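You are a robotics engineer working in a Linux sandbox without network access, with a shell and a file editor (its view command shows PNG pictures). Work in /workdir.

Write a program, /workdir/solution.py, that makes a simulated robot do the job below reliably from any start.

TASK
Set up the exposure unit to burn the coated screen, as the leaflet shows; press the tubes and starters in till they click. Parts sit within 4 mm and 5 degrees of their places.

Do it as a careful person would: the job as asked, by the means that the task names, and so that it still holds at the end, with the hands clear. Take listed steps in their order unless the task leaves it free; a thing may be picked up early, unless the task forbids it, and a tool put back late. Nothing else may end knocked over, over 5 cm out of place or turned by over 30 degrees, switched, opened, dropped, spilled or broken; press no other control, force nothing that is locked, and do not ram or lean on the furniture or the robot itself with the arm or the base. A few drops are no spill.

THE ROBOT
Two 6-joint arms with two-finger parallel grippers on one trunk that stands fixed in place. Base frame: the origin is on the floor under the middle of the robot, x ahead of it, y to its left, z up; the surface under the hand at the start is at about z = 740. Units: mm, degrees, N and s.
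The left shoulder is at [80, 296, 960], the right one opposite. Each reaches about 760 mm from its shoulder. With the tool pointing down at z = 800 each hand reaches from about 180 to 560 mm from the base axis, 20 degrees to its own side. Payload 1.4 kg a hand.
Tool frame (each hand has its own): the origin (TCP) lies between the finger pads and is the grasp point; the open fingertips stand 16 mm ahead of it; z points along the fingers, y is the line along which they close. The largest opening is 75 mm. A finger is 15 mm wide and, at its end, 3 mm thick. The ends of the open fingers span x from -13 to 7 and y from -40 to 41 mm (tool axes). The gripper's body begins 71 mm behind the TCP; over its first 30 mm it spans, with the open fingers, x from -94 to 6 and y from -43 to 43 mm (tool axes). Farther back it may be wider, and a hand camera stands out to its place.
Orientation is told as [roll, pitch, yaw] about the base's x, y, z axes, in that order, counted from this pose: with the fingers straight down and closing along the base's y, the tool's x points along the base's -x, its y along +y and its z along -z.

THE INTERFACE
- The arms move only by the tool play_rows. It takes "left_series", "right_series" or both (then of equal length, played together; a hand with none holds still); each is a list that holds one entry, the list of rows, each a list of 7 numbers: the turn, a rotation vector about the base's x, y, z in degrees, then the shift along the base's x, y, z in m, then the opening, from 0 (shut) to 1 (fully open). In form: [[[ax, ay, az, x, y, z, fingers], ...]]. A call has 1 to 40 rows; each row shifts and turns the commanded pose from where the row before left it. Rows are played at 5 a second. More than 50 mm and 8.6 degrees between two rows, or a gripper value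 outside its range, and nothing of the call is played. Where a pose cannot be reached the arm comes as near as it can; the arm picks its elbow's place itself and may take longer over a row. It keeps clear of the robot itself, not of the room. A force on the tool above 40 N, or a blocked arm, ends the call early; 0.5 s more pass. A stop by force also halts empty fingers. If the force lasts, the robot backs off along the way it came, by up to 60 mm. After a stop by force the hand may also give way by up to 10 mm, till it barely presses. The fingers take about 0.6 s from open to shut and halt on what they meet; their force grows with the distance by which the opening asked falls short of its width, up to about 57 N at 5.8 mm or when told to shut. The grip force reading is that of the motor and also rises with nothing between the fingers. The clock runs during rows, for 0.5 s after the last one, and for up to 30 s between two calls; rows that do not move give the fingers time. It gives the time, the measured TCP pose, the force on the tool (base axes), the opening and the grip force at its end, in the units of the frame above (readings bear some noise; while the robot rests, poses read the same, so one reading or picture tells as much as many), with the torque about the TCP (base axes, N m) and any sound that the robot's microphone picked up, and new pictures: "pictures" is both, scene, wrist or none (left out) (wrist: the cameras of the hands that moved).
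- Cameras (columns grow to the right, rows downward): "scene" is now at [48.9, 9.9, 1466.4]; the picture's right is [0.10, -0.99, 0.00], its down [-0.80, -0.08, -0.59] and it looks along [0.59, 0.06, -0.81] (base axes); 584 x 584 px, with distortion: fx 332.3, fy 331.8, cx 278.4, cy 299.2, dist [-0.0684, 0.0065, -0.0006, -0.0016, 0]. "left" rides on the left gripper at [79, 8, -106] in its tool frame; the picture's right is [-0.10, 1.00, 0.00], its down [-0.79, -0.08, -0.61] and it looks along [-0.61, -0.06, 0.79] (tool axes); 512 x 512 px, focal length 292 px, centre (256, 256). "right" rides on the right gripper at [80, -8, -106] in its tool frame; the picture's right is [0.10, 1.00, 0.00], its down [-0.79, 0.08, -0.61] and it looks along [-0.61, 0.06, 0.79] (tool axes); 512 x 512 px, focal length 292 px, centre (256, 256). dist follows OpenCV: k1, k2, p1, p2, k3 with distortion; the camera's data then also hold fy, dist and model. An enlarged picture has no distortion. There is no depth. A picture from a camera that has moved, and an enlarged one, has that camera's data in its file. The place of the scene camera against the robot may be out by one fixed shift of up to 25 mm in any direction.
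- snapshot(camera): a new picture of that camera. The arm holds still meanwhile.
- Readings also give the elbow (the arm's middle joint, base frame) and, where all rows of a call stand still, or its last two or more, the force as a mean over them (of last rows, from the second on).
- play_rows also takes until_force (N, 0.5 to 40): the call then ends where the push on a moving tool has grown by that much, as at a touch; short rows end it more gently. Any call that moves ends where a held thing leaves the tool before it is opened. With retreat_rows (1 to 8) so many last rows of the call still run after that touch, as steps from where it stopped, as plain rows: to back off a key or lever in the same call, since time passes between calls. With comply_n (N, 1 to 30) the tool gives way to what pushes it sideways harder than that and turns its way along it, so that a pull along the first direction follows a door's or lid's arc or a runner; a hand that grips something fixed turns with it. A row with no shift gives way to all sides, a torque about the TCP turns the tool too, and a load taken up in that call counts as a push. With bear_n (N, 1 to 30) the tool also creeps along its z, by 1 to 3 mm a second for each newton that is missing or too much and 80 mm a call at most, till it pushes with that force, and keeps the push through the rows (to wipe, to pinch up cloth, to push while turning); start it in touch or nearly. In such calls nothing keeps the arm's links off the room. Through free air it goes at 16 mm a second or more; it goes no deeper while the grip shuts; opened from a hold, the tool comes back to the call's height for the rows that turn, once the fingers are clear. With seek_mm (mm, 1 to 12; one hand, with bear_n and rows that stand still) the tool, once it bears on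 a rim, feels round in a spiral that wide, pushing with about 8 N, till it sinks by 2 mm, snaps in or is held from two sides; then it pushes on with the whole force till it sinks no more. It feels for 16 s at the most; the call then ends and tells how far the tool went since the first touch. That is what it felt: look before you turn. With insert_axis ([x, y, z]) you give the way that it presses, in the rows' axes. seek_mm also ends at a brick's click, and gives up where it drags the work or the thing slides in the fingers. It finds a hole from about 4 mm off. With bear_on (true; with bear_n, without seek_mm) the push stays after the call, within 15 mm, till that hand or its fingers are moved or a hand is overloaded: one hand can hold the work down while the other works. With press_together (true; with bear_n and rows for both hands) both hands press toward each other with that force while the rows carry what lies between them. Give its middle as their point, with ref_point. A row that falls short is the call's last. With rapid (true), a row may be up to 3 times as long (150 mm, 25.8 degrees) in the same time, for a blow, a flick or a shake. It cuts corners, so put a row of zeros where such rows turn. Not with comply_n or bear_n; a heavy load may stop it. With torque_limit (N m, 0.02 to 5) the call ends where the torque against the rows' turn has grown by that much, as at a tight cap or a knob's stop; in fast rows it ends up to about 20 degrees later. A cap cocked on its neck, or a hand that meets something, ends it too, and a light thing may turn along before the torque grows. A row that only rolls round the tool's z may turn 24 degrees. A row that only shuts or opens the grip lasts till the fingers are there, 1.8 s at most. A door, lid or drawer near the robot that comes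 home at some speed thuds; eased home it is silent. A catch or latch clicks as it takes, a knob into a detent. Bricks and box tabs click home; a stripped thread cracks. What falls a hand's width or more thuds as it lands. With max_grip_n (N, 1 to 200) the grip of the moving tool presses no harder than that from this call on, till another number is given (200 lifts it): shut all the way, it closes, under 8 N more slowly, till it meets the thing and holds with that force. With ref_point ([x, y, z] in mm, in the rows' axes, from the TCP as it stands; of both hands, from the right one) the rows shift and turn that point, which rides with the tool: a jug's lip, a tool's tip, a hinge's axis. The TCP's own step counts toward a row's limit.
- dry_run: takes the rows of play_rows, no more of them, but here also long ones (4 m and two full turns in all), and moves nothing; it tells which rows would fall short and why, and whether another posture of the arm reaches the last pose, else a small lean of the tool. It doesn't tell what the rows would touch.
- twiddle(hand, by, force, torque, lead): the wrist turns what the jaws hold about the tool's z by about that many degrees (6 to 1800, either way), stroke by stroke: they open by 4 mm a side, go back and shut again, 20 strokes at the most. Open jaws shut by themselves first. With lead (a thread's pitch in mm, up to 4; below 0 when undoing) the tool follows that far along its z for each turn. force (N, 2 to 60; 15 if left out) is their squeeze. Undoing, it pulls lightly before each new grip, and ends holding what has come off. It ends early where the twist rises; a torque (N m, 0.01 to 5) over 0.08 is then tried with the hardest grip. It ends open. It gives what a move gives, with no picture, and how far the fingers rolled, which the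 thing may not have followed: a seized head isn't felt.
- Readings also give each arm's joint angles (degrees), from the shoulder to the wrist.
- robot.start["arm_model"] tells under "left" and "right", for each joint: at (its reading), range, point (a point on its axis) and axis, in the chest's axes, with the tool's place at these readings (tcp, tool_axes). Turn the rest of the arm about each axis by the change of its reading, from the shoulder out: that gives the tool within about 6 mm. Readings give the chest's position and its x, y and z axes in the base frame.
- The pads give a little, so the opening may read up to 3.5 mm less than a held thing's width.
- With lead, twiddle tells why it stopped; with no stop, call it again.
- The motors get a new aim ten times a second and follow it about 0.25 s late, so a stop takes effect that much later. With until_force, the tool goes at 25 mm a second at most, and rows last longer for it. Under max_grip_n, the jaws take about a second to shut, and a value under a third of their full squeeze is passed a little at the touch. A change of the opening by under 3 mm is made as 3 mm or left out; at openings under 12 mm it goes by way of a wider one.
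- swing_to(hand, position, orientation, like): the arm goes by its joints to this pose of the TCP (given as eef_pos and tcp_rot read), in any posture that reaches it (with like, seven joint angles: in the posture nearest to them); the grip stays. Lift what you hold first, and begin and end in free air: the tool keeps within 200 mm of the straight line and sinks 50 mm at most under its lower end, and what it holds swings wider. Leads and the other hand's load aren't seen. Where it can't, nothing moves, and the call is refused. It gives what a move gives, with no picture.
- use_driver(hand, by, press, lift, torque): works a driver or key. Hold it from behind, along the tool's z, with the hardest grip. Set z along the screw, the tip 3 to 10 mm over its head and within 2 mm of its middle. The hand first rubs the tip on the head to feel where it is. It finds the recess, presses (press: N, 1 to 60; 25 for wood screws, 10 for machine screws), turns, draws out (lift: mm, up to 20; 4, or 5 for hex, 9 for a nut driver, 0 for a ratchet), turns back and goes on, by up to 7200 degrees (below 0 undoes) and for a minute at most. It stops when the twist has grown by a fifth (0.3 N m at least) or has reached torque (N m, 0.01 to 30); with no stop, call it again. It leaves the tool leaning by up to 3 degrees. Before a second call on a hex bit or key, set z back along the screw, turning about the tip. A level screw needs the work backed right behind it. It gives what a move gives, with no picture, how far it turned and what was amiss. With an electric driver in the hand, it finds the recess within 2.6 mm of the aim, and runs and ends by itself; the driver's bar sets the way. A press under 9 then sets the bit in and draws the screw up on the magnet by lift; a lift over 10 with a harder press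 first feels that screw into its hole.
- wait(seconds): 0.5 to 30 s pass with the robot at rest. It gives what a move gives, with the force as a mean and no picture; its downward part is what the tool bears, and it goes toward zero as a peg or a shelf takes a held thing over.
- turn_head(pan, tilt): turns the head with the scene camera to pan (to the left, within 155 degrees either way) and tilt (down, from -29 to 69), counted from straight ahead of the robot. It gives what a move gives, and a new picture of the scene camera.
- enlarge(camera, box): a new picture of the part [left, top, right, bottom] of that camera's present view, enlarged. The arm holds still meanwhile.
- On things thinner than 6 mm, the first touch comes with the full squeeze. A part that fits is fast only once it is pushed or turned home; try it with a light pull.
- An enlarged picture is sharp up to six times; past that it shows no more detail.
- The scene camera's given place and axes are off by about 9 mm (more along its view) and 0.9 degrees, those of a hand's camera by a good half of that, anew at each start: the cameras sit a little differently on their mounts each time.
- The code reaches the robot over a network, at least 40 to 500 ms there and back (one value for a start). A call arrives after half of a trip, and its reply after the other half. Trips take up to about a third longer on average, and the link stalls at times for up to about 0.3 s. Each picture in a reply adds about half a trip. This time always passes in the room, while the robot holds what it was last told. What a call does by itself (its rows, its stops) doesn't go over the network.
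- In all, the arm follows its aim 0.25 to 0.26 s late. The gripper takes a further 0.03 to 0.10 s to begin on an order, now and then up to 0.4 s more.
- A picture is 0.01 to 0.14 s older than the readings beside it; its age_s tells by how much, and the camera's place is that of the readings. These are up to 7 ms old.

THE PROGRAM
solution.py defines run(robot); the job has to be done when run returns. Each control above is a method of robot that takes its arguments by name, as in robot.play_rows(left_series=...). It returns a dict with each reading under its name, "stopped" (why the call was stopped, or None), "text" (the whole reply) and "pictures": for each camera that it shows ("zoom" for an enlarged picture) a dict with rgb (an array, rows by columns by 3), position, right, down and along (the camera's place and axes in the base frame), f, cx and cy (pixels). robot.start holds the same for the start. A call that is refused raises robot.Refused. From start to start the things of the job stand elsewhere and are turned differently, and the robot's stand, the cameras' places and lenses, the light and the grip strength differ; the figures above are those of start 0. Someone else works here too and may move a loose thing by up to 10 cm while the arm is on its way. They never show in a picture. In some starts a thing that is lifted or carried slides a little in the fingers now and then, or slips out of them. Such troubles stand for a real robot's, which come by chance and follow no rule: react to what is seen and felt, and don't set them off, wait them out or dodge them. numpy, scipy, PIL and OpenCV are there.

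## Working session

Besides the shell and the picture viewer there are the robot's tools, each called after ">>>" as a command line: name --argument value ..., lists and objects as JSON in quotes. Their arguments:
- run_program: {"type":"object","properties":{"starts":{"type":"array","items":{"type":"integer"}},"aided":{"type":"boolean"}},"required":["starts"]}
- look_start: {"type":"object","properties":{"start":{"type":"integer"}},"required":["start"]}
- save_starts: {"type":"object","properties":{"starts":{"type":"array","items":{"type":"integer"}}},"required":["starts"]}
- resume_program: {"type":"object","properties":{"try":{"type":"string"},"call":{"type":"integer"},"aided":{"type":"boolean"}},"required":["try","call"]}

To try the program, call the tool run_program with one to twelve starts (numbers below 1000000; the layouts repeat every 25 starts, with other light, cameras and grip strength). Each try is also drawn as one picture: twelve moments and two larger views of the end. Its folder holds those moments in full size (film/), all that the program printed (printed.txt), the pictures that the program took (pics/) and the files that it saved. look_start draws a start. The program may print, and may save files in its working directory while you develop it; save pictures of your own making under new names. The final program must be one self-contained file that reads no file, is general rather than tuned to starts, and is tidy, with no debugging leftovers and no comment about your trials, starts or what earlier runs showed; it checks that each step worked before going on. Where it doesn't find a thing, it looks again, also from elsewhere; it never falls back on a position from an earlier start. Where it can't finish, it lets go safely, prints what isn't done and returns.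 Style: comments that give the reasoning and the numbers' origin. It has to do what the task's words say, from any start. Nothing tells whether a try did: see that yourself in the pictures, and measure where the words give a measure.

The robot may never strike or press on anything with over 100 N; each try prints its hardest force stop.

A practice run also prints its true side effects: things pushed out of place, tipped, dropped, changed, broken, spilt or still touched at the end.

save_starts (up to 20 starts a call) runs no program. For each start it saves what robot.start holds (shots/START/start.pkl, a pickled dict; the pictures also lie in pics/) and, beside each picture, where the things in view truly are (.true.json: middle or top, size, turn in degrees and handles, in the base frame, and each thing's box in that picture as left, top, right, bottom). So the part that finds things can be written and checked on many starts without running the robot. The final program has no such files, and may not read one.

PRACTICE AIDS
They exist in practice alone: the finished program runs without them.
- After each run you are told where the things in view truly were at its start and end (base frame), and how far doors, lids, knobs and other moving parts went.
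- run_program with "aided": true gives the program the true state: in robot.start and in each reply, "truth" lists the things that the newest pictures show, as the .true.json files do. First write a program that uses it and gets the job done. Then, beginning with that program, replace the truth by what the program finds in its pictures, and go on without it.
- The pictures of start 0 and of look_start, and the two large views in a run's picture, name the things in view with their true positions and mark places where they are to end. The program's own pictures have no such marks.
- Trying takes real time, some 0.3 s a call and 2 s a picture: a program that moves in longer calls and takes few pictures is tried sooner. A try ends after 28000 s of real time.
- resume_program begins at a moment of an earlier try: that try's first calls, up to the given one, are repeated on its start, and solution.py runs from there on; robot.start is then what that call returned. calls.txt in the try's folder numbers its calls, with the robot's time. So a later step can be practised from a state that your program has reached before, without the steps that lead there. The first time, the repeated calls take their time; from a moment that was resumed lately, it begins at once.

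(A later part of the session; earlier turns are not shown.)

View /workdir/v/a.png

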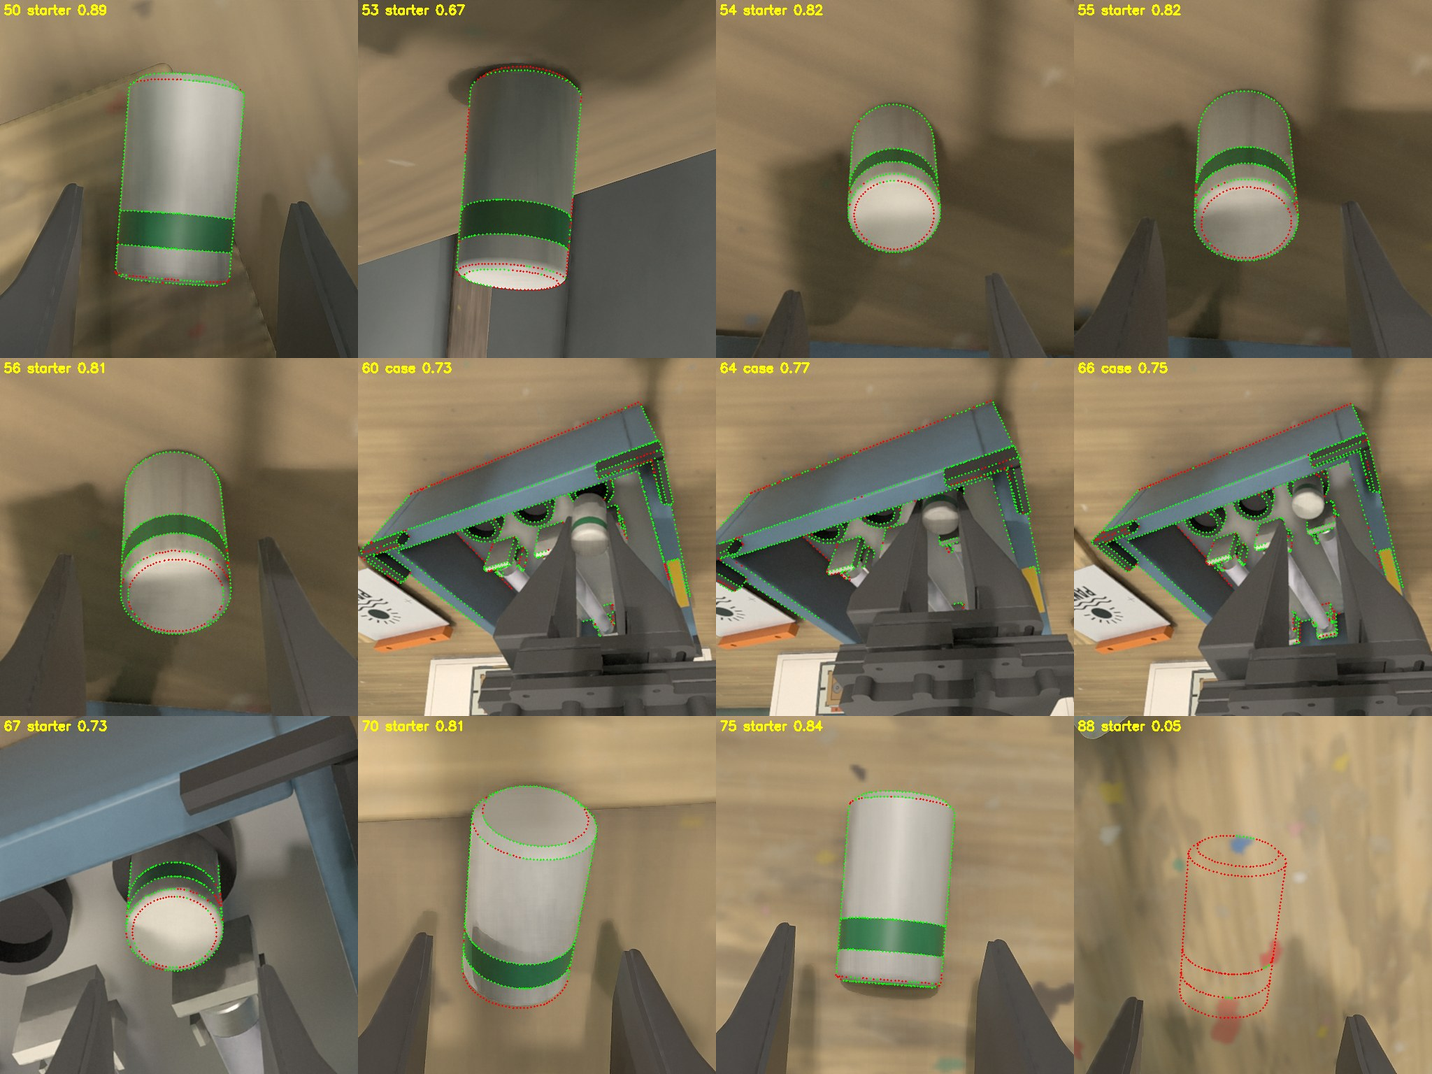

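```bash
cd /workdir && ls && wc -l src/*.py dev/hooks.py tools/*.py solution.py && cat src/10_geometry.py src/20_model.py
```

```text
dev
pics
runs
shots
solution.py
src
start0
tools
v
   116 src/10_geometry.py
    90 src/20_model.py
   133 src/30_shapes.py
    63 src/35_kinds.py
   220 src/40_vision.py
    87 src/50_finding.py
   210 src/60_robot.py
   181 src/70_world.py
   155 src/80_planning.py
    27 src/90_job.py
    40 dev/hooks.py
    13 tools/arm1.py
    36 tools/arm2.py
    26 tools/arm3.py
    28 tools/arm4.py
     8 tools/body.py
     5 tools/build.py
    44 tools/cal.py
     9 tools/cal1.py
    33 tools/cal2.py
    19 tools/fake.py
    26 tools/find1.py
    20 tools/find2.py
    49 tools/fing.py
    11 tools/g2.py
    13 tools/g3.py
    12 tools/g4.py
    22 tools/g5.py
    10 tools/grain.py
    18 tools/grid.py
     9 tools/lay.py
    12 tools/mont.py
    25 tools/plan1.py
    18 tools/rect.py
     9 tools/rect2.py
    12 tools/showlog.py
    10 tools/top.py
     7 tools/w1.py
    43 solution.py
  1869 total
import functools
import itertools

import cv2
import numpy as np
from numpy.lib.stride_tricks import sliding_window_view
from scipy.linalg import block_diag
from scipy.spatial import ConvexHull
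from scipy.spatial.transform import Rotation

# ------------------------------------------------------------------------------------------------
# Geometry. Poses are 4 x 4 matrices (or stacks of them); units are mm and degrees.
# ------------------------------------------------------------------------------------------------

X, Y, Z = np.eye(3)
inv = np.linalg.inv
norm = np.linalg.norm


def unit(v):
    return v / norm(v, axis=-1, keepdims=True)


def rot(vector):
    """The rotation matrix of a rotation vector."""
    flat = Rotation.from_rotvec(np.radians(vector).reshape(-1, 3))
    return flat.as_matrix().reshape(np.shape(vector)[:-1] + (3, 3))


def pose(R=np.eye(3), p=(0, 0, 0)):
    T = np.zeros(np.broadcast_shapes(np.shape(R)[:-2], np.shape(p)[:-1]) + (4, 4))
    T[..., :3, :3], T[..., :3, 3], T[..., 3, 3] = R, p, 1
    return T


def shift(x=0, y=0, z=0):
    return pose(p=(x, y, z))


def turn(axis, degrees):
    return pose(rot(np.multiply.outer(degrees, axis)))


def apply(T, points):
    return np.asarray(points, float) @ T[..., :3, :3].swapaxes(-1, -2) + T[..., None, :3, 3]


def nudge(T, step):
    """T shifted by step[:3] and turned about its own origin by step[3:], both in the outer axes."""
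    return pose(rot(step[..., 3:]) @ T[..., :3, :3], T[..., :3, 3] + step[..., :3])


def gap(A, B):
    """The step that nudges B into A."""
    R = A[..., :3, :3] @ B[..., :3, :3].swapaxes(-1, -2)
    angle = Rotation.from_matrix(R.reshape(-1, 3, 3)).as_rotvec(degrees=True).reshape(R.shape[:-1])
    return np.concatenate([A[..., :3, 3] - B[..., :3, 3], angle], -1)


def heading(v):
    return np.degrees(np.arctan2(v[..., 1], v[..., 0]))


def angle_between(a, b):
    return np.degrees(np.arccos(np.clip((unit(a) * unit(b)).sum(-1), -1, 1)))


def spread(*sigma):
    """A covariance matrix from standard deviations."""
    return np.diag(np.square(np.hstack(sigma), dtype=float))


def turned(cov, R):
    """The covariance of a step, told in other axes."""
    both = np.kron(np.eye(2), R)
    return both @ cov @ both.T


# ------------------------------------------------------------------------------------------------
# The arms' kinematics, with the lengths and ranges of the robot's arm model. The six angles are
# the turn of the shoulder, the pitch of upper arm, forearm and wrist, the hand's sideways lean
# and its roll; side is 1 for the left arm and -1 for the right.
# ------------------------------------------------------------------------------------------------

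DOWN = turn(Y, 180)  # the tool at roll, pitch and yaw 0
UPPER_ARM, FOREARM, WRIST, HAND = 264., np.array([245., 0, 60]), 74., np.array([-44., 0, -166.3])
LOWEST, HIGHEST = np.array([[-148, -88, -88, -178, -88, -118], [148, 118, 75, -2, 88, 118]])


def shoulder(side):
    return np.array([60., 300 * side, 960])


def forward(side, angles):
    """The pose of the TCP."""
    a = np.moveaxis(np.asarray(angles, float), -1, 0)
    return (shift(*shoulder(side)) @ turn(Z, a[0]) @ shift(x=20) @ turn(Y, a[1]) @ shift(z=UPPER_ARM)
            @ turn(Y, a[2]) @ shift(*FOREARM) @ turn(Y, a[3]) @ shift(z=-WRIST) @ turn(X, a[4])
            @ turn(Z, a[5]) @ shift(*HAND) @ DOWN)


def inverse(side, T):
    """The angles for a pose of the TCP, elbow up, and how many mm of reach are left to spare."""
    R = T[..., :3, :3] @ DOWN[:3, :3]
    w = T[..., :3, 3] - R @ HAND - shoulder(side)
    yaw = np.arctan2(w[..., 1], w[..., 0])
    c, s = np.cos(yaw)[..., None], np.sin(yaw)[..., None]
    out, across = c * R[..., 0, :] + s * R[..., 1, :], c * R[..., 1, :] - s * R[..., 0, :]
    pitch = np.arctan2(out[..., 2], R[..., 2, 2])
    lean, roll = -np.arcsin(np.clip(across[..., 2], -1, 1)), np.arctan2(across[..., 0], across[..., 1])
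    x = np.hypot(w[..., 0], w[..., 1]) - 20 + WRIST * np.sin(pitch)
    z = w[..., 2] + WRIST * np.cos(pitch)
    a, b, d = UPPER_ARM, norm(FOREARM), np.hypot(x, z)
    upper = np.arctan2(x, z) - np.arccos(np.clip((a * a + d * d - b * b) / (2 * a * d), -1, 1))
    elbow = np.arccos(np.clip((d * d - a * a - b * b) / (2 * a * b), -1, 1)) - np.arctan2(FOREARM[0], FOREARM[2])
    return np.degrees(np.stack([yaw, upper, elbow, pitch - upper - elbow, lean, roll], -1)), a + b - d
# ------------------------------------------------------------------------------------------------
# Models: things are built of convex solids, each of one material.
# ------------------------------------------------------------------------------------------------

# A material's usual colour in the pictures, the spread of its log brightness and how widely its hue
# varies (1 for paint, more for metal that mirrors what is around it). Only the differences across
# an edge are ever used, so the light and a camera's colour cast drop out. What lies behind a model
# is taken for the first one, the wood of the table. Anything may lie behind a finger, so it is
# given that same colour, which expects no particular step.
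MATERIALS = {
    'wood': ((150, 122, 78), .35, 1), 'blue': ((62, 95, 122), .4, 1), 'black': ((42, 42, 42), .35, 1),
    'hole': ((20, 18, 16), .3, 1), 'white': ((185, 182, 170), .3, 1), 'floor': ((135, 132, 128), .45, 1),
    'yellow': ((205, 165, 35), .3, 1), 'purple': ((78, 55, 125), .35, 1), 'orange': ((190, 95, 38), .3, 1),
    'green': ((45, 115, 62), .3, 1), 'lamp': ((185, 178, 195), .3, 1), 'film': ((175, 175, 178), .3, 1),
    'beech': ((160, 125, 75), .35, 1), 'steel': ((85, 85, 85), .6, 1), 'mirror': ((82, 72, 55), .5, 3),
    'cap': ((130, 118, 95), .6, 4), 'chrome': ((130, 135, 125), .7, 1),
    'cradle': ((105, 75, 45), .35, 1), 'finger': ((150, 122, 78), .4, 1),
    'hand': ((48, 47, 46), .4, 1), 'clear': ((0, 0, 0), 1, 1)}
MATERIAL = {name: i for i, name in enumerate(MATERIALS)}


def block(x0, x1, y0, y1, z0, z1):
    return np.array([(x, y, z) for x in (x0, x1) for y in (y0, y1) for z in (z0, z1)], float)


def prism(axis, start, end, section):
    """A section of (across, z) points, drawn out along 'x' or 'y'."""
    return np.array([(a, u, z) if axis == 'x' else (u, a, z) for a in (start, end) for u, z in section], float)


def lathe(profile, x=0, y=0, sides=24):
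    """A profile of (radius, z) points, spun about an upright axis through x, y."""
    a = np.arange(sides) * 2 * np.pi / sides
    return np.vstack([np.c_[x + r * np.cos(a), y + r * np.sin(a), np.full(sides, z)] for r, z in profile])


def mirrored(solids, *axes):
    """The solids together with their mirror images along the given axes."""
    for axis in axes:
        solids = solids + [(points * (1 - 2 * axis), *rest) for points, *rest in solids]
    return solids


class Model:
    """Solids are (corner points, material) or (corner points, material, radius of the edges).

    'clear' solids are in the way but not seen; 'hand' solids hide things but are not looked for.
    """

    def __init__(self, solids):
        self.solids, edges, normals, rounding = [], [], [], []
        for points, material, *radius in solids:
            hull = ConvexHull(points)
            planes = hull.equations
            same = np.abs(planes[:, None] - planes[None]).max(2) < 1e-4
            self.solids.append((planes[np.unique(same.argmax(1))], MATERIAL[material], points))
            for i, (face, neighbours) in enumerate(zip(hull.simplices, hull.neighbors)):
                for k, j in enumerate(neighbours):
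                    if i < j and not same[i, j] and material not in ('clear', 'hand'):
                        edges.append(points[np.delete(face, k)])
                        normals.append(planes[[i, j], :3])
                        rounding.append(sum(radius))
        self.edges, self.normals, self.rounding = np.array(edges), np.array(normals), np.array(rounding)
        self.boxes = np.array([(points.min(0), points.max(0)) for *_, points in self.solids])
        self.centres, self.radii = self.boxes.mean(1), norm(self.boxes[:, 1] - self.boxes[:, 0], axis=1) / 2
        self.opaque = np.array([material != MATERIAL['clear'] for _, material, _ in self.solids])
        points = np.vstack([points for *_, points in self.solids])
        self.corners = points[ConvexHull(points).vertices]
        self.radius = norm(np.ptp(points, axis=0)) / 2


def cast(bodies, rays):
    """Depth, material and normal where unit rays from the origin first meet the (model, pose) bodies."""
    depth, material, normal = np.full(len(rays), np.inf), np.zeros(len(rays), int), np.zeros((len(rays), 3))
    for model, T in bodies:
        R = T[:3, :3]
        origin, directions = -R.T @ T[:3, 3], rays @ R
        centres = model.centres - origin
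        near = (centres ** 2).sum(1)[:, None] - (centres @ directions.T) ** 2 < model.radii[:, None] ** 2
        for k in np.flatnonzero(near.any(1) & model.opaque):
            planes, stuff, _ = model.solids[k]
            i = np.flatnonzero(near[k])
            slope = directions[i] @ planes[:, :3].T
            t = -(planes[:, :3] @ origin + planes[:, 3]) / np.where(np.abs(slope) < 1e-9, 1e-9, slope)
            entries = np.where(slope <= -1e-9, t, -np.inf)
            entry = entries.max(1)
            hit = (entry < np.where(slope > -1e-9, t, np.inf).min(1)) & (entry > 0) & (entry < depth[i])
            i = i[hit]
            depth[i], material[i], normal[i] = entry[hit], stuff, planes[entries.argmax(1)[hit], :3] @ R.T
    return depth, material, normal
```

```bash
cd /workdir && cat src/30_shapes.py src/35_kinds.py
```

```text
# ------------------------------------------------------------------------------------------------
# The things of the job, with sizes measured in close pictures. Flat things have their origin in
# the middle of the underside and their back toward +y; round ones have it in their centre and
# their axis along z.
# ------------------------------------------------------------------------------------------------

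TABLE = 740.
ROWS = (-45, 0, 45)  # y of the lamps in the case
TUBE_X, SOCKET_X = -24, 78


def corner_guides(x, y, length, thickness, bottom, top):
    """Four black angles around a rectangle of half sizes x and y, with a lead-in of 2 mm."""
    def section(inner):
        outer = inner + thickness
        return [(outer, bottom), (inner, bottom), (inner, top - 2), (inner + 2, top), (outer, top)]
    return mirrored([(prism('x', x + thickness - length, x + thickness, section(y)), 'black'),
                     (prism('y', y + thickness - length, y + thickness, section(x)), 'black')], X, Y)


def shifted(solids, x=0, y=0):
    return [(points + (x, y, 0), *rest) for points, *rest in solids]


def case_solids():
    solids = [(block(-102, 102, -78, 78, 0, 8), 'floor'), (block(-30, 30, -88, -80, 56, 56.2), 'yellow')]
    solids += mirrored([(block(-114, 114, 78, 90, 0, 56), 'blue', 1.2)], Y)
    solids += mirrored([(block(102, 114, -78, 78, 0, 56), 'blue', 1.2)], X)
    solids += corner_guides(109, 85, 30, 5, 56, 65)
    clip = mirrored([(prism('x', 54, 62, [(11.2, 8), (8.2, 8), (8.2, 28.1), (10.7, 30), (11.2, 30)]), 'white')], Y)
    clip += [(block(54, 62, -8.2, 8.2, 8, 20), 'white'),
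             (prism('y', -11, 11, [(69.5, 8), (75.5, 8), (75.5, 37.3), (71.5, 37.3), (69.5, 35.3)]), 'white')]
    socket = [(lathe([(15, 8), (15, 21)]), 'black'), (lathe([(11, 21), (11, 21.05)]), 'hole')]
    for y in ROWS:
        solids += shifted(mirrored(clip, X), TUBE_X, y) + shifted(socket, SOCKET_X, y)
    return solids


def glass_solids():
    tab_and_pin = [(block(83, 104.5, -4.8, 4.8, 4, 30), 'black', 1.5),
                   (lathe([(2.9, 4), (2.9, 23.3), (1.7, 24.5)], 35, 68, 16), 'mirror')]
    return ([(block(-103, 103, -79, 79, 0, 4), 'clear')] + mirrored([(block(-108, 108, 79, 84, 0, 4), 'black')], Y)
            + mirrored([(block(103, 108, -79, 79, 0, 4), 'black')] + tab_and_pin, X)
            + shifted(corner_guides(75.9, 55.9, 16, 4, 4, 14), y=-2))


def film_solids():
    return ([(block(-60, 60, -63, 49, 0, .6), 'film'), (block(-55, 55, 49, 63, 0, 12.1), 'orange'),
             (lathe([(11.25, .6), (11.25, .65)], 0, 2), 'black')]
            + mirrored([(lathe([(3.7, 12.1), (3.7, 12.15)], 35, 56, 16), 'hole')], X))


def screen_solids():
    return ([(block(-59, 59, -39, 39, 0, 1.6), 'purple')] + mirrored([(block(-75, 75, 39, 55, 0, 20), 'beech', 1)], Y)
            + mirrored([(block(59, 75, -39, 39, 0, 20), 'beech', 1)], X))


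def pad_solids():
    peg = [(lathe([(3.8, 23.7), (3.8, 38.8), (2.6, 40)], 37, 0, 16), 'mirror')]
    return [(block(-57.5, 57.5, -37.5, 37.5, 0, 19.4), 'black'), (block(-57.5, 57.5, -37.5, 37.5, 19.4, 23.7), 'beech', 1),
            (block(-6, 6, -25, 25, 23.7, 47), 'beech', 1.5)] + mirrored(peg, X)


def weight_solids():
    bore = [(lathe([(4.7, 18), (4.7, 18.06)], sides=16), 'hole')]
    return [(lathe([(18, -18), (18, 18)], sides=32), 'mirror')] + mirrored(bore, Z)


def starter_solids():
    return [(lathe([(8.8, -18), (10.5, -16.6), (10.5, 6)]), 'white'), (lathe([(10.5, 6), (10.5, 12)]), 'green'),
            (lathe([(10.5, 12), (10.5, 17.3), (9.1, 18)]), 'white')]


def tube_solids():
    return [(lathe([(7.72, -59.3), (7.72, 59.3)]), 'lamp')] + mirrored([(lathe([(7.9, 59.3), (7.9, 68)]), 'cap')], Z)


def board_solids():
    return [(block(-150, 150, -170, 170, 0, 9), 'clear')]


def lamp_board_solids():
    cradle = [(block(-4, 4, -12, 12, 9, 13), 'cradle')] + mirrored([(block(-4, 4, 9, 12, 13, 21), 'cradle')], Y)
    return board_solids() + [solid for x in (-115, -11) for y in (-142, -94, -46) for solid in shifted(cradle, x, y)]


def leaflet_solids():
    """The foot of the leaflet, which leans back, and the room that it takes up with its stand."""
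    return [(prism('x', -215, 215, [(0, 0), (3, 0), (23, 100), (20, 100)]), 'white'),
            (prism('x', -215, 215, [(20, 100), (23, 100), (63, 300), (60, 300)]), 'hand'),
            (block(-220, 220, -5, 150, 0, 300), 'clear')]


# A finger as (z, x of its slanting back edge, thickness) in the tool's frame; its straight edge is at x = 6.5.
FINGER = np.array([(16, -7, 2.7), (8, -14, 4.3), (-2, -23, 5.9), (-14, -38, 8.7), (-28, -58, 14.8),
                   (-42, -78, 23), (-55, -97, 31), (-71, -97, 31)])
TIP = FINGER[0, 0]


@functools.cache
def fingertips(width):
    """The outline of the fingers' last 44 mm as their own camera sees it."""
    rings = [[(6.5, width / 2, z), (6.5, width / 2 + thickness, z), (-7.1 - .84 * (TIP - z), width / 2 + thickness, z),
              (-7.1 - .84 * (TIP - z), width / 2 + .038 * (TIP - z), z)] for z, _, thickness in FINGER[:5]]
    model = Model(mirrored([(np.array(a + b), 'finger') for a, b in zip(rings, rings[1:])], Y))
    z, y = model.edges[..., 2], model.edges[:, :1, 1]
    joint = (z[:, 0] == z[:, 1]) & (z[:, 0] < TIP)
    inner_crease = (model.normals[..., 0] > .9).any(1) & (model.normals[..., 1] * np.sign(y) < -.9).any(1)
    keep = ~joint & ~inner_crease & (model.normals.prod(1).sum(1) < .9)
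    model.edges, model.normals, model.rounding = model.edges[keep], model.normals[keep], model.rounding[keep]
    return model


@functools.cache
def hand_model(width):
    """The gripper, a little oversize, as something that hides other things."""
    rings = [block(back - 1, 7, width / 2 - .3, width / 2 + thickness + .7, z + .7, z) for z, back, thickness in FINGER]
    fingers = [(np.vstack(rings[a:b + 1]), 'hand') for a, b in ((0, 2), (2, 3), (3, 4), (4, 7))]
    return Model(mirrored(fingers, Y) + [(block(-96, 12, -48, 48, -170, -66), 'hand')])


@functools.cache
def hand_points(width):
    """Points that stand for the gripper, its camera and the wrist, and the room that each needs."""
    points = []
    for z in (16, 12, 8, 3, -2, -8, -14, -21, -28, -42, -55):
        back, thickness = (np.interp(-z, -FINGER[:, 0], FINGER[:, k]) for k in (1, 2))
        points += [(x, side * (width / 2 + y), z) for x in np.linspace(6.5, back, min(7, int(3 - back / 7)))
                   for y in (0, thickness) for side in (1, -1)]
    points += [(x, y, z) for x in (6, -44, -94) for y in (-43, -15, 15, 43) for z in (-71, -101)]
    points += [(x, y, z) for x, z in ((89, -98), (69, -114), (105, -119), (40, -110)) for y in (-21, 0, 21)]
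    room = .02 * norm(np.array(points) - (0, 0, TIP), axis=1)  # the hand may lean a degree more than is known
    return np.array(points + [(-44, 0, -120), (-44, 0, -166)], float), np.r_[room, 36, 45]
# ------------------------------------------------------------------------------------------------
# Kinds of things: how each may lie, which turns leave it as it was, and how it can be gripped.
# ------------------------------------------------------------------------------------------------

def grips(points, up, closing, width, depths, leans=range(-50, 51, 10), cost=0.):
    """Grips as (pose of the tool on the thing, width, cost).

    The fingers close along `closing`, either way round, and may lean about that line, for there
    their pads stay flat on the thing. The tips pass a point by one of the depths; the first point
    and the first depth are the best.
    """
    found = []
    for (i, point), (j, depth), lean, y in itertools.product(enumerate(points), enumerate(depths), leans,
                                                             (closing, -closing)):
        z = rot(y * lean) @ -up
        found.append((pose(np.c_[np.cross(y, z), y, z], point + z * (depth - TIP)), width, cost + .5 * (i > 0) + .5 * j))
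    return found


class Kind:
    """rests are (pose on level ground at the origin, the range of yaws that look different)."""

    def __init__(self, name, solids, rests, alike=(np.eye(4),), ways=(), entry=0., squeeze=57, clicks=False):
        self.name, self.model, self.rests, self.alike = name, Model(solids), rests, np.array(alike)
        self.entry = entry  # how far above its seat it first meets what guides it in
        self.squeeze, self.clicks = squeeze, clicks
        self.grips, self.widths, self.costs = (np.array([way[k] for way in ways]) for k in range(3))
        low, high = self.model.corners.min(0), self.model.corners.max(0)
        axes = [np.linspace(a, b, int((b - a) / 22) + 2) for a, b in zip(low, high)]
        self.filling = np.stack(np.meshgrid(*axes), -1).reshape(-1, 3)  # points all through its box


def yawed(rests, step, leans=(0,)):
    """The rests, leaning by these angles and turned in steps of about so many degrees."""
    return np.concatenate([turn(Z, np.linspace(0, span, int(np.ceil(span / step)) or 1, endpoint=False))
                           @ turn(Y, lean) @ rest for rest, span in rests for lean in leans])


LEVEL, LYING, FLIPPED = np.eye(4), turn(Y, 90), turn(Y, 180)
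HALF_TURN, SPINS = turn(Z, [0, 180]), turn(Z, np.arange(0, 360, 15))
AROUND = range(-130, 131, 5)  # leans from the axis of a round thing, from over its top to beyond its side

CASE = Kind('case', case_solids(), [(LEVEL, 360)])
DECK = Model([(block(-200, 170, -470, 470, 600, 900), 'clear')]  # the robot's own stand, with the room that it keeps
             + mirrored([(lathe([(80, 900), (80, 1100)], 60, 300), 'clear')], Y))
LEAFLET = Kind('leaflet', leaflet_solids(), [(turn(Z, -120), 60)])  # it faces the robot
BOARD, LAMP_BOARD = Kind('board', board_solids(), []), Kind('lamp board', lamp_board_solids(), [])
TUBE = Kind('tube', tube_solids(), [(shift(z=8) @ LYING, 180)], np.r_[SPINS, SPINS @ FLIPPED],
            grips([(0, 0, 0), (0, 0, -25), (0, 0, 25)], X, Y, 16, (5.5, 3.5))[::2], entry=17.3, squeeze=30, clicks=True)
STARTER = Kind('starter', starter_solids(), [(shift(z=18), 0), (shift(z=10.5) @ LYING, 360), (shift(z=18) @ FLIPPED, 0)],
               SPINS, grips([(0, 0, 8), (0, 0, 2)], Z, Y, 21, (8, 5), AROUND)[::2], entry=11, squeeze=40, clicks=True)
GLASS = Kind('glass', glass_solids(), [(LEVEL, 360)], entry=9,
             ways=[way for x in (-93.7, 93.7) for way in grips([(x, 0, 19)], Z, X, 21.5, (12, 9))
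                   + grips([(x, 0, 19)], Z, Y, 9.6, (12, 9), cost=1)])
FILM = Kind('film', film_solids(), [(LEVEL, 360)], entry=20.5, squeeze=25,
            ways=grips([(0, 56, 7), (-15, 56, 7), (15, 56, 7)], Z, Y, 14, (4, 2)))
SCREEN = Kind('screen', screen_solids(), [(LEVEL, 180)], HALF_TURN, entry=10,
              ways=grips([(0, 47, 12), (-20, 47, 12), (20, 47, 12)], Z, Y, 16, (7, 4))
              + grips([(67, 0, 12), (67, -18, 12), (67, 18, 12)], Z, X, 16, (7, 4), cost=.5))
PAD = Kind('pad', pad_solids(), [(LEVEL, 180)], HALF_TURN, entry=18.4,
           ways=grips([(0, 0, 37)], Z, X, 12, (9, 6)) + grips([(0, 0, 37)], Z, Y, 50, (9, 6), cost=.5))
WEIGHT = Kind('weight', weight_solids(), [(shift(z=18), 0), (shift(z=18) @ LYING, 180)], np.r_[SPINS, SPINS @ FLIPPED],
              grips([(0, 0, 3)], Z, Y, 36, (13, 9), range(-90, 91, 5))[::2], entry=16.3)
```

```bash
cd /workdir && cat src/40_vision.py src/50_finding.py
```

```text
# ------------------------------------------------------------------------------------------------
# Vision: a model's pose in a camera's frame is found by laying its edges on those of the picture.
# ------------------------------------------------------------------------------------------------

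def tone(rgb):
    """Log brightness, log red over green and log green over blue; 12 levels calm the dark pixels."""
    return np.log(np.asarray(rgb, np.float32) + 12) @ np.float32([[1 / 3, 1, 0], [1 / 3, -1, 1], [1 / 3, 0, -1]])


# For each pair of materials: the step of tone that their edge should show, in units of its spread.
# Where that is under 1.3 the step may have either sign, and any change of brightness will do.
_TONES = tone([colour for colour, _, _ in MATERIALS.values()])
_VARIANCES = np.square([(brightness, .07 * hue, .1 * hue) for _, brightness, hue in MATERIALS.values()])
STEP_SPREAD = np.sqrt(_VARIANCES[:, None] + _VARIANCES[None])
STEP = (_TONES[:, None] - _TONES[None]) / STEP_SPREAD
CONTRAST = norm(STEP, axis=2)
SIGNED = CONTRAST > 1.3
DIRECTIONS = 24  # into which edges are sorted for the coarse search


def sorted_direction(normals):
    return np.round(heading(normals) * DIRECTIONS / 360).astype(int) % DIRECTIONS


class View:
    """A picture without distortion. `given` is the camera's pose as the robot tells it."""

    def __init__(self, picture):
        self.rgb, self.f, self.size = picture['rgb'], picture['f'], np.array(picture['rgb'].shape[1::-1])
        self.centre = np.array([picture['cx'], picture['cy']]) - .5  # pixels' middles at whole numbers
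        if 'dist' in picture:
            lens, ideal = (np.array([[self.f, 0, self.centre[0]], [0, fy, self.centre[1]], [0, 0, 1]])
                           for fy in (picture['fy'], self.f))
            self.rgb = cv2.undistort(self.rgb, lens, np.array(picture['dist'], float), None, ideal)
        self.smooth = cv2.GaussianBlur(self.rgb.astype(np.float32), (0, 0), .8)
        u, _, v = np.linalg.svd(np.c_[picture['right'], picture['down'], picture['along']])
        self.given = pose(u @ v, picture['position'])
        self.maps = {}

    def pixel(self, points):
        return self.centre + self.f * points[..., :2] / np.maximum(points[..., 2:], 1)

    def ray(self, pixels):
        return unit(np.c_[(pixels - self.centre) / self.f, np.ones(len(pixels))])

    def linearise(self, M, points):
        """The pixels of a model's points at pose M, and how they move as M is nudged."""
        arms = points @ M[:3, :3].T
        seen = arms + M[:3, 3]
        moves = np.concatenate([np.broadcast_to(np.eye(3), (len(points), 3, 3)),
                                np.radians(1) * np.cross(np.eye(3), arms[:, None])], 1)
        slopes = (moves[..., :2] - moves[..., 2:] * (seen[:, :2] / seen[:, 2:])[:, None]) / seen[:, 2, None, None]
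        return self.pixel(seen), self.f * slopes.transpose(0, 2, 1)

    def samples(self, model, M, others, spacing):
        """Points on the model's visible edges, some pixels apart, with what lies on either side."""
        eye = inv(M)[:3, 3]
        facing = np.einsum('ekj,ej->ek', model.normals, eye - model.edges[:, 0]) > 0
        crease = facing.all(1) & (model.normals.prod(1).sum(1) < .9)
        ends = apply(M, model.edges)
        edge = np.flatnonzero(((facing.sum(1) == 1) | crease) & (ends[..., 2].max(1) > 25))
        lengths = np.minimum(norm(np.diff(self.pixel(ends[edge]), axis=1)[:, 0], axis=1), 1500) / spacing
        counts = np.diff(np.floor(np.r_[0, np.cumsum(lengths)] + .5)).astype(int)
        edge = np.repeat(edge, counts)
        part = (np.arange(len(edge)) - np.repeat(np.cumsum(counts) - counts, counts) + .5) / np.repeat(counts, counts)
        along = model.edges[edge, 1] - model.edges[edge, 0]
        points = model.edges[edge, 0] + along * part[:, None]
        seen = apply(M, points)
        pixels = self.pixel(seen)
        bodies = [(model, M), *others]
        keep = np.flatnonzero((seen[:, 2] > 25) & (pixels > 3).all(1) & (pixels < self.size - 4).all(1))
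        keep = keep[cast(bodies, unit(seen[keep]))[0] > norm(seen[keep], axis=1) - .5]
        edge, along, points, pixels = edge[keep], along[keep], points[keep], pixels[keep]
        normals = unit(self.pixel(apply(M, points + .1 * unit(along))) - pixels + 1e-12)[:, ::-1] * (-1, 1)
        rays = self.ray(np.vstack([pixels + 1.5 * normals, pixels - 1.5 * normals]))
        _, stuff, faces = cast(bodies, rays)
        # Bare metal looks brown where it mirrors the table, and grey where it mirrors the room.
        rising = (rays - 2 * faces * (rays * faces).sum(1, keepdims=True)) @ self.given[2, :3] > -.1
        for brown, grey in (('mirror', 'steel'), ('cap', 'chrome')):
            stuff[(stuff == MATERIAL[brown]) & rising] = MATERIAL[grey]
        stuff, faces = stuff.reshape(2, -1), faces.reshape(2, -1, 3)
        keep = (stuff[0] != stuff[1]) | (faces.prod(0).sum(1) < .9)
        # A rounded edge shows a little inside the sharp one, and as a crease it is blurred.
        both, radius = model.normals[edge].sum(1), model.rounding[edge]
        outward = unit(np.cross(along, eye - points))
        outward *= np.sign((outward * both).sum(1, keepdims=True))
        points = points + radius[:, None] * (np.where(crease[edge, None], unit(both), outward) - both)
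        weights = np.clip(CONTRAST[stuff[0], stuff[1]] / 3, .2, 1) * np.where(crease[edge] & (radius > 0), .5, 1)
        # Long edges of one direction must not outvote the few that fix a tube's place along itself.
        direction = sorted_direction(normals) % (DIRECTIONS // 2)
        weights *= np.minimum(1, .2 * keep.sum() / np.bincount(direction, keep)[direction].clip(1))
        normals = normals * np.where(stuff[0] < stuff[1], -1, 1)[:, None]
        return points[keep], normals[keep], np.sort(stuff, 0)[::-1, keep], weights[keep]

    def peaks(self, pixels, normals, pairs, reach):
        """How well the picture's edges along each normal suit the pair of materials, and where they lie."""
        steps = np.arange(-reach - 3, reach + 4)
        lines = pixels[:, None] + steps[:, None] * normals[:, None]
        sideways = normals[:, None, ::-1] * (1.5, -1.5)
        colours = sum(cv2.remap(self.smooth, np.float32(lines + k * sideways), None, cv2.INTER_LINEAR,
                                borderMode=cv2.BORDER_REPLICATE) for k in (-1, 0, 1)) / 3
        slopes = norm(colours[:, 2:] - colours[:, :-2], axis=2)
        before, slope, after = slopes[:, 1:-3], slopes[:, 2:-2], slopes[:, 3:-1]
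        peak = (slope >= before) & (slope > after)
        places = steps[3:-3] + peak * .5 * (before - after) / np.minimum(before - 2 * slope + after, -1e-6)
        strength = np.tanh(slope / (colours[:, 3:-3].mean(2) + 25) / .16)  # a step of a sixth is a clear edge
        tones, pairs = tone(colours), tuple(pairs)
        step = (tones[:, 5:-1] - tones[:, 1:-5]) / STEP_SPREAD[pairs][:, None]
        alike = (step * STEP[pairs][:, None]).sum(2) / (norm(step, axis=2) * CONTRAST[pairs][:, None] + 1e-6)
        return peak * strength * np.where(SIGNED[pairs][:, None], np.clip((alike - .15) / .5, 0, 1), 1), places

    def response(self, scale, first, second, direction):
        """A shrunk map, 0 to 1, of the edges between two materials that run in one direction."""
        key = scale, first, second, direction
        if scale not in self.maps:
            tones = tone(cv2.resize(self.smooth, None, fx=1 / scale, fy=1 / scale, interpolation=cv2.INTER_AREA))
            self.maps[scale] = [cv2.Sobel(tones, -1, dx, 1 - dx) / 4 for dx in (1, 0)]
        pair = first, second
        if key[:3] not in self.maps:
            # Full marks go to 0.4 of the expected step, or to a change of brightness by a quarter.
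            gauge = STEP[pair] / STEP_SPREAD[pair] / CONTRAST[pair] ** 2 / .4 if SIGNED[pair] else X / .25
            self.maps[key[:3]] = [slope @ np.float32(gauge) for slope in self.maps[scale]]
        if key not in self.maps:
            dx, dy = self.maps[key[:3]]
            c, s = np.float32([f(direction * 2 * np.pi / DIRECTIONS) for f in (np.cos, np.sin)])
            across = dx * c + dy * s
            sharp = np.clip((across if SIGNED[pair] else np.abs(across)) - 1.2 * np.abs(dy * c - dx * s), 0, 1)
            self.maps[key] = .3 * sharp + .7 * cv2.blur(cv2.dilate(sharp, np.ones((3, 3), np.uint8)), (3, 3))
        return self.maps[key]


class Fit:
    """A pose M in the camera's frame; score is the share of the model's edges that the picture bears out.

    info and pull are the normal equations of the picture alone, for a step from M.
    """

    def __init__(self, M, score=0., count=0, info=None, pull=None):
        self.M, self.score, self.count, self.info, self.pull = M, score, count, info, pull


def search(view, model, M, root, others, tries=120):
    """Likely poses around M, best first; root @ root.T is the covariance of M.

    Shapes of the outline are drawn at random, and each is slid over the picture as a whole.
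    """
    points, normals, pairs, weights = view.samples(model, M, others, 6)
    if len(points) < 12:
        return
    few = np.linspace(0, len(points) - 1, min(len(points), 220)).astype(int)
    points, normals, pairs, weights = points[few], normals[few], pairs[:, few], np.float32(weights[few])
    slopes = view.linearise(M, points)[1] @ root
    slide = slopes.mean(0)
    cov = slide @ slide.T + np.eye(2) / 2
    gain = slide.T @ inv(cov)
    reshape = np.eye(6) - gain @ slide
    bend = np.sqrt((np.einsum('ni,nij->nj', normals, slopes @ reshape) ** 2).sum(1).mean())
    span = 2.7 * np.sqrt(cov.diagonal().max())
    scale = int(np.clip(np.ceil(max(span / 30, bend / 2.5)), 2, 6))
    r = int(min(span / scale + 1, 45))
    keys, which = np.unique(np.c_[pairs.T, sorted_direction(normals)], axis=0, return_inverse=True)
    maps = np.stack([view.response(scale, *key) for key in keys])
    border, last = 2 * r + 1, np.array(maps.shape[:0:-1])
    padded = np.pad(maps, ((0, 0), (border, border), (border, border)), constant_values=.25)
    windows = sliding_window_view(padded, (border, border), axis=(1, 2))
    slides = np.stack(np.meshgrid(*[np.arange(-r, r + 1) * scale] * 2), -1)
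    unlikely = np.einsum('abi,ij,abj->ab', slides, inv(cov), slides)
    random, found = np.random.default_rng(0), []
    tries = int(np.clip(tries * (bend / scale / 2) ** 2, 4, tries))
    for k in range(tries * 3 // 2):
        z = reshape @ random.normal(size=6)
        z = 1.2 * z * (k > 0) if k < tries else found[k % 3][1] + .4 * z  # the last third polish the best
        pixels = view.pixel(apply(nudge(M, root @ z), points))
        cells = np.clip(np.round((pixels + .5) / scale - .5).astype(int), -r - 1, last + r) + r + 1
        scores = np.tensordot(weights / weights.sum(), windows[which.ravel(), cells[:, 1], cells[:, 0]], 1)
        scores = scores - .006 * (unlikely + z @ z)
        best = np.unravel_index(scores.argmax(), scores.shape)
        found.append((scores[best], z, gain @ slides[best], pixels + slides[best]))
        found.sort(key=lambda entry: -entry[0])
    given = []
    for _, z, extra, pixels in found:
        if all(np.abs(pixels - other).max() > 3 * scale for other in given):
            given.append(pixels)
            z = z + extra
            for _ in range(2):
                now, slopes = view.linearise(nudge(M, root @ z), points)
                A = (slopes @ root).reshape(-1, 6)
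                z = z + np.linalg.solve(A.T @ A + np.eye(6) * len(points) * .05, A.T @ (pixels - now).ravel())
            yield nudge(M, root @ z), scale


def refine(view, model, M, expected, root, others, reaches, spacing=5):
    """Pull the model's edges onto the picture's, looking so many pixels to either side."""
    for reach in reaches:
        points, normals, pairs, weights = view.samples(model, M, others, spacing)
        if len(points) < 12:
            return Fit(M)
        start, rows = view.pixel(apply(M, points)), np.arange(len(points))
        strengths, places = view.peaks(start, normals, pairs, reach)
        for tolerance in np.geomspace(reach / 1.6, max(reach / 5, .7), 5):
            pixels, slopes = view.linearise(M, points)
            slopes = np.einsum('ni,nij->nj', normals, slopes)
            misses = places - ((pixels - start) * normals).sum(1)[:, None]
            likely = strengths * np.exp(-.5 * (misses / tolerance) ** 2)
            best = likely.argmax(1)
            trusted = slopes * (likely[rows, best] * weights / (2 * tolerance) ** 2)[:, None]
            info = trusted.T @ slopes
            pull = trusted.T @ misses[rows, best] + info @ gap(M, expected)
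            M = nudge(expected, root @ np.linalg.solve(root.T @ info @ root + np.eye(6), root.T @ pull))
    score = (strengths * np.exp(-.5 * (misses / 1.2) ** 2)).max(1) @ weights / weights.sum()
    return Fit(M, score, len(points), info, pull - info @ gap(M, expected))


def locate(view, model, expected, cov, others=(), starts=3):
    """The best fit of a model that is expected at a pose with that covariance."""
    root = np.linalg.cholesky(cov + 1e-6 * np.eye(6))
    fits = [refine(view, model, M, expected, root, others, (2 * scale + 1, 4), 7)
            for _, (M, scale) in zip(range(starts), search(view, model, expected, root, others))]
    best = max(fits, key=lambda fit: fit.score, default=Fit(expected))
    return refine(view, model, best.M, expected, root, others, (4, 3))
# ------------------------------------------------------------------------------------------------
# Finding things anywhere on the table, in a picture that is redrawn as if taken straight down.
# ------------------------------------------------------------------------------------------------

def overhead(views, camera, region):
    """One view, at 1 mm a pixel, of the region (x0, x1, y0, y1) from views that share a camera pose.

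    The first view is the whole picture; the others are enlargements, each with its own exposure.
    """
    x0, x1, y0, y1 = region
    eye = camera[:3, 3]
    f, size = eye[2] - TABLE, (int(y1 - y0), int(x1 - x0))
    centre = np.array([y1 - eye[1], x1 - eye[0]])
    to_rays = camera[:3, :3].T @ np.c_[-Y, -X, -Z] @ np.array([[1, 0, -centre[0]], [0, 1, -centre[1]], [0, 0, f]])
    total, shares, whole = 0, 0, None
    for view in views:
        warp = np.array([[view.f, 0, view.centre[0]], [0, view.f, view.centre[1]], [0, 0, 1]]) @ to_rays
        feather = np.float32(np.outer(*(np.hanning(n) for n in view.size[::-1])))
        rgb, share = (cv2.warpPerspective(image, warp, size, flags=cv2.INTER_LINEAR | cv2.WARP_INVERSE_MAP)
                      for image in (np.float32(view.rgb), feather))
        if whole is None:
            whole, share = rgb, share * 1e-4
        elif share.max() > .01:
            rgb *= whole[share > .01].mean(0) / rgb[share > .01].mean(0)
        total, shares = total + rgb * share[..., None], shares + share[..., None]
    rgb = np.uint8(np.clip(total / np.maximum(shares, 1e-12), 0, 255))
    return View(dict(rgb=rgb, f=f, cx=centre[0] + .5, cy=centre[1] + .5, position=eye, right=-Y, down=-X, along=-Z))


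def scan(top, model, rests):
    """The likeliest world poses of a model in an overhead view; rests are its poses at x = y = 0.

    Seen straight down, a thing that slides over the table keeps its outline, but for the way its
    upright sides show. So one outline serves for a patch of some 350 mm.
    """
    scale = int(np.clip(model.radius / 15, 2, 6))  # larger things leave more slack between two yaws
    to_camera, found = inv(top.given), []
    patches = np.ceil(top.size / 350).astype(int)
    half = (top.size / patches / scale / 2).astype(int) + 1
    for index in np.ndindex(*patches):
        middle = (np.array(index) + .5) * top.size / patches
        best, which = np.zeros(2 * half[::-1], np.float32), np.zeros(2 * half[::-1], int)
        for k, rest in enumerate(rests):
            M = to_camera @ rest
            M[:2, 3] = (middle - top.centre) * M[2, 3] / top.f
            points, normals, pairs, weights = top.samples(model, M, (), 2 * scale)
            corners = np.round((top.pixel(apply(M, points)) + .5) / scale - .5).astype(int) - half
            scores = np.zeros_like(best)
            for corner, pair, direction, weight in zip(corners, pairs.T, sorted_direction(normals), weights):
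                edges = top.response(scale, *pair, direction)
                (left, up), (right, down) = np.maximum(corner, 0), np.minimum(corner + 2 * half, edges.shape[::-1])
                scores[up - corner[1]:down - corner[1], left - corner[0]:right - corner[0]] += \
                    edges[up:down, left:right] * np.float32(weight / weights.sum())
            which[scores > best] = k
            best = np.maximum(best, scores)
        peaks = np.argwhere((best >= cv2.dilate(best, np.ones((9, 9), np.uint8))) & (best > .2))
        for row, column in peaks:
            M = to_camera @ rests[which[row, column]]
            M[:2, 3] = (middle + (np.array([column, row]) - half) * scale - top.centre) * M[2, 3] / top.f
            found.append((best[row, column], top.given @ M))
    top.maps.clear()
    return sorted(found, key=lambda entry: -entry[0])[:60]


def find_boards(top, covered):
    """The poses of the two boards, whose grain runs ahead while the table's runs from side to side."""
    brightness = cv2.GaussianBlur(np.ascontiguousarray(tone(top.rgb)[..., 0]), (0, 0), 1.2)
    grain = np.float32(cv2.medianBlur(np.uint8(np.clip(np.abs(cv2.Sobel(brightness, -1, 1, 0)) * 1500, 0, 255)), 7))
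    level = 2.5 * np.percentile(grain, 25) + 1  # a quarter of the view is surely bare table
    grain = cv2.resize(np.where(covered, 0, np.clip(grain / level - 1, -1, 1)).astype(np.float32), None,
                       fx=.5, fy=.5, interpolation=cv2.INTER_AREA)
    height = top.given[2, 3] - TABLE - 9
    yaws = np.arange(-12, 12.1, 1)
    u, v = np.meshgrid(*[np.arange(-120, 121) * 2 * height / top.f] * 2)
    scores = []
    for c, s in zip(np.cos(np.radians(yaws)), np.sin(np.radians(yaws))):
        # A board is 300 by 340 mm; with their blur and shadow its sides seem 11 mm farther out.
        outside = np.maximum(np.abs(c * u - s * v) - 161, np.abs(s * u + c * v) - 171)
        scores.append(cv2.filter2D(grain, -1, np.float32(-np.sign(outside) * (np.abs(outside) < 25)),
                                   borderType=cv2.BORDER_CONSTANT))
    scores, boards = np.array(scores), []
    for _ in range(2):
        k, row, column = np.unravel_index(scores.argmax(), scores.shape)
        scores[:, :, max(column - 150, 0):column + 150] = 0
        seen = np.r_[(2 * np.array([column, row]) + .5 - top.centre) * height / top.f, height]
        boards.append(shift(*apply(top.given, [seen])[0, :2], TABLE) @ turn(Z, yaws[k] - 90))
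    return boards
```

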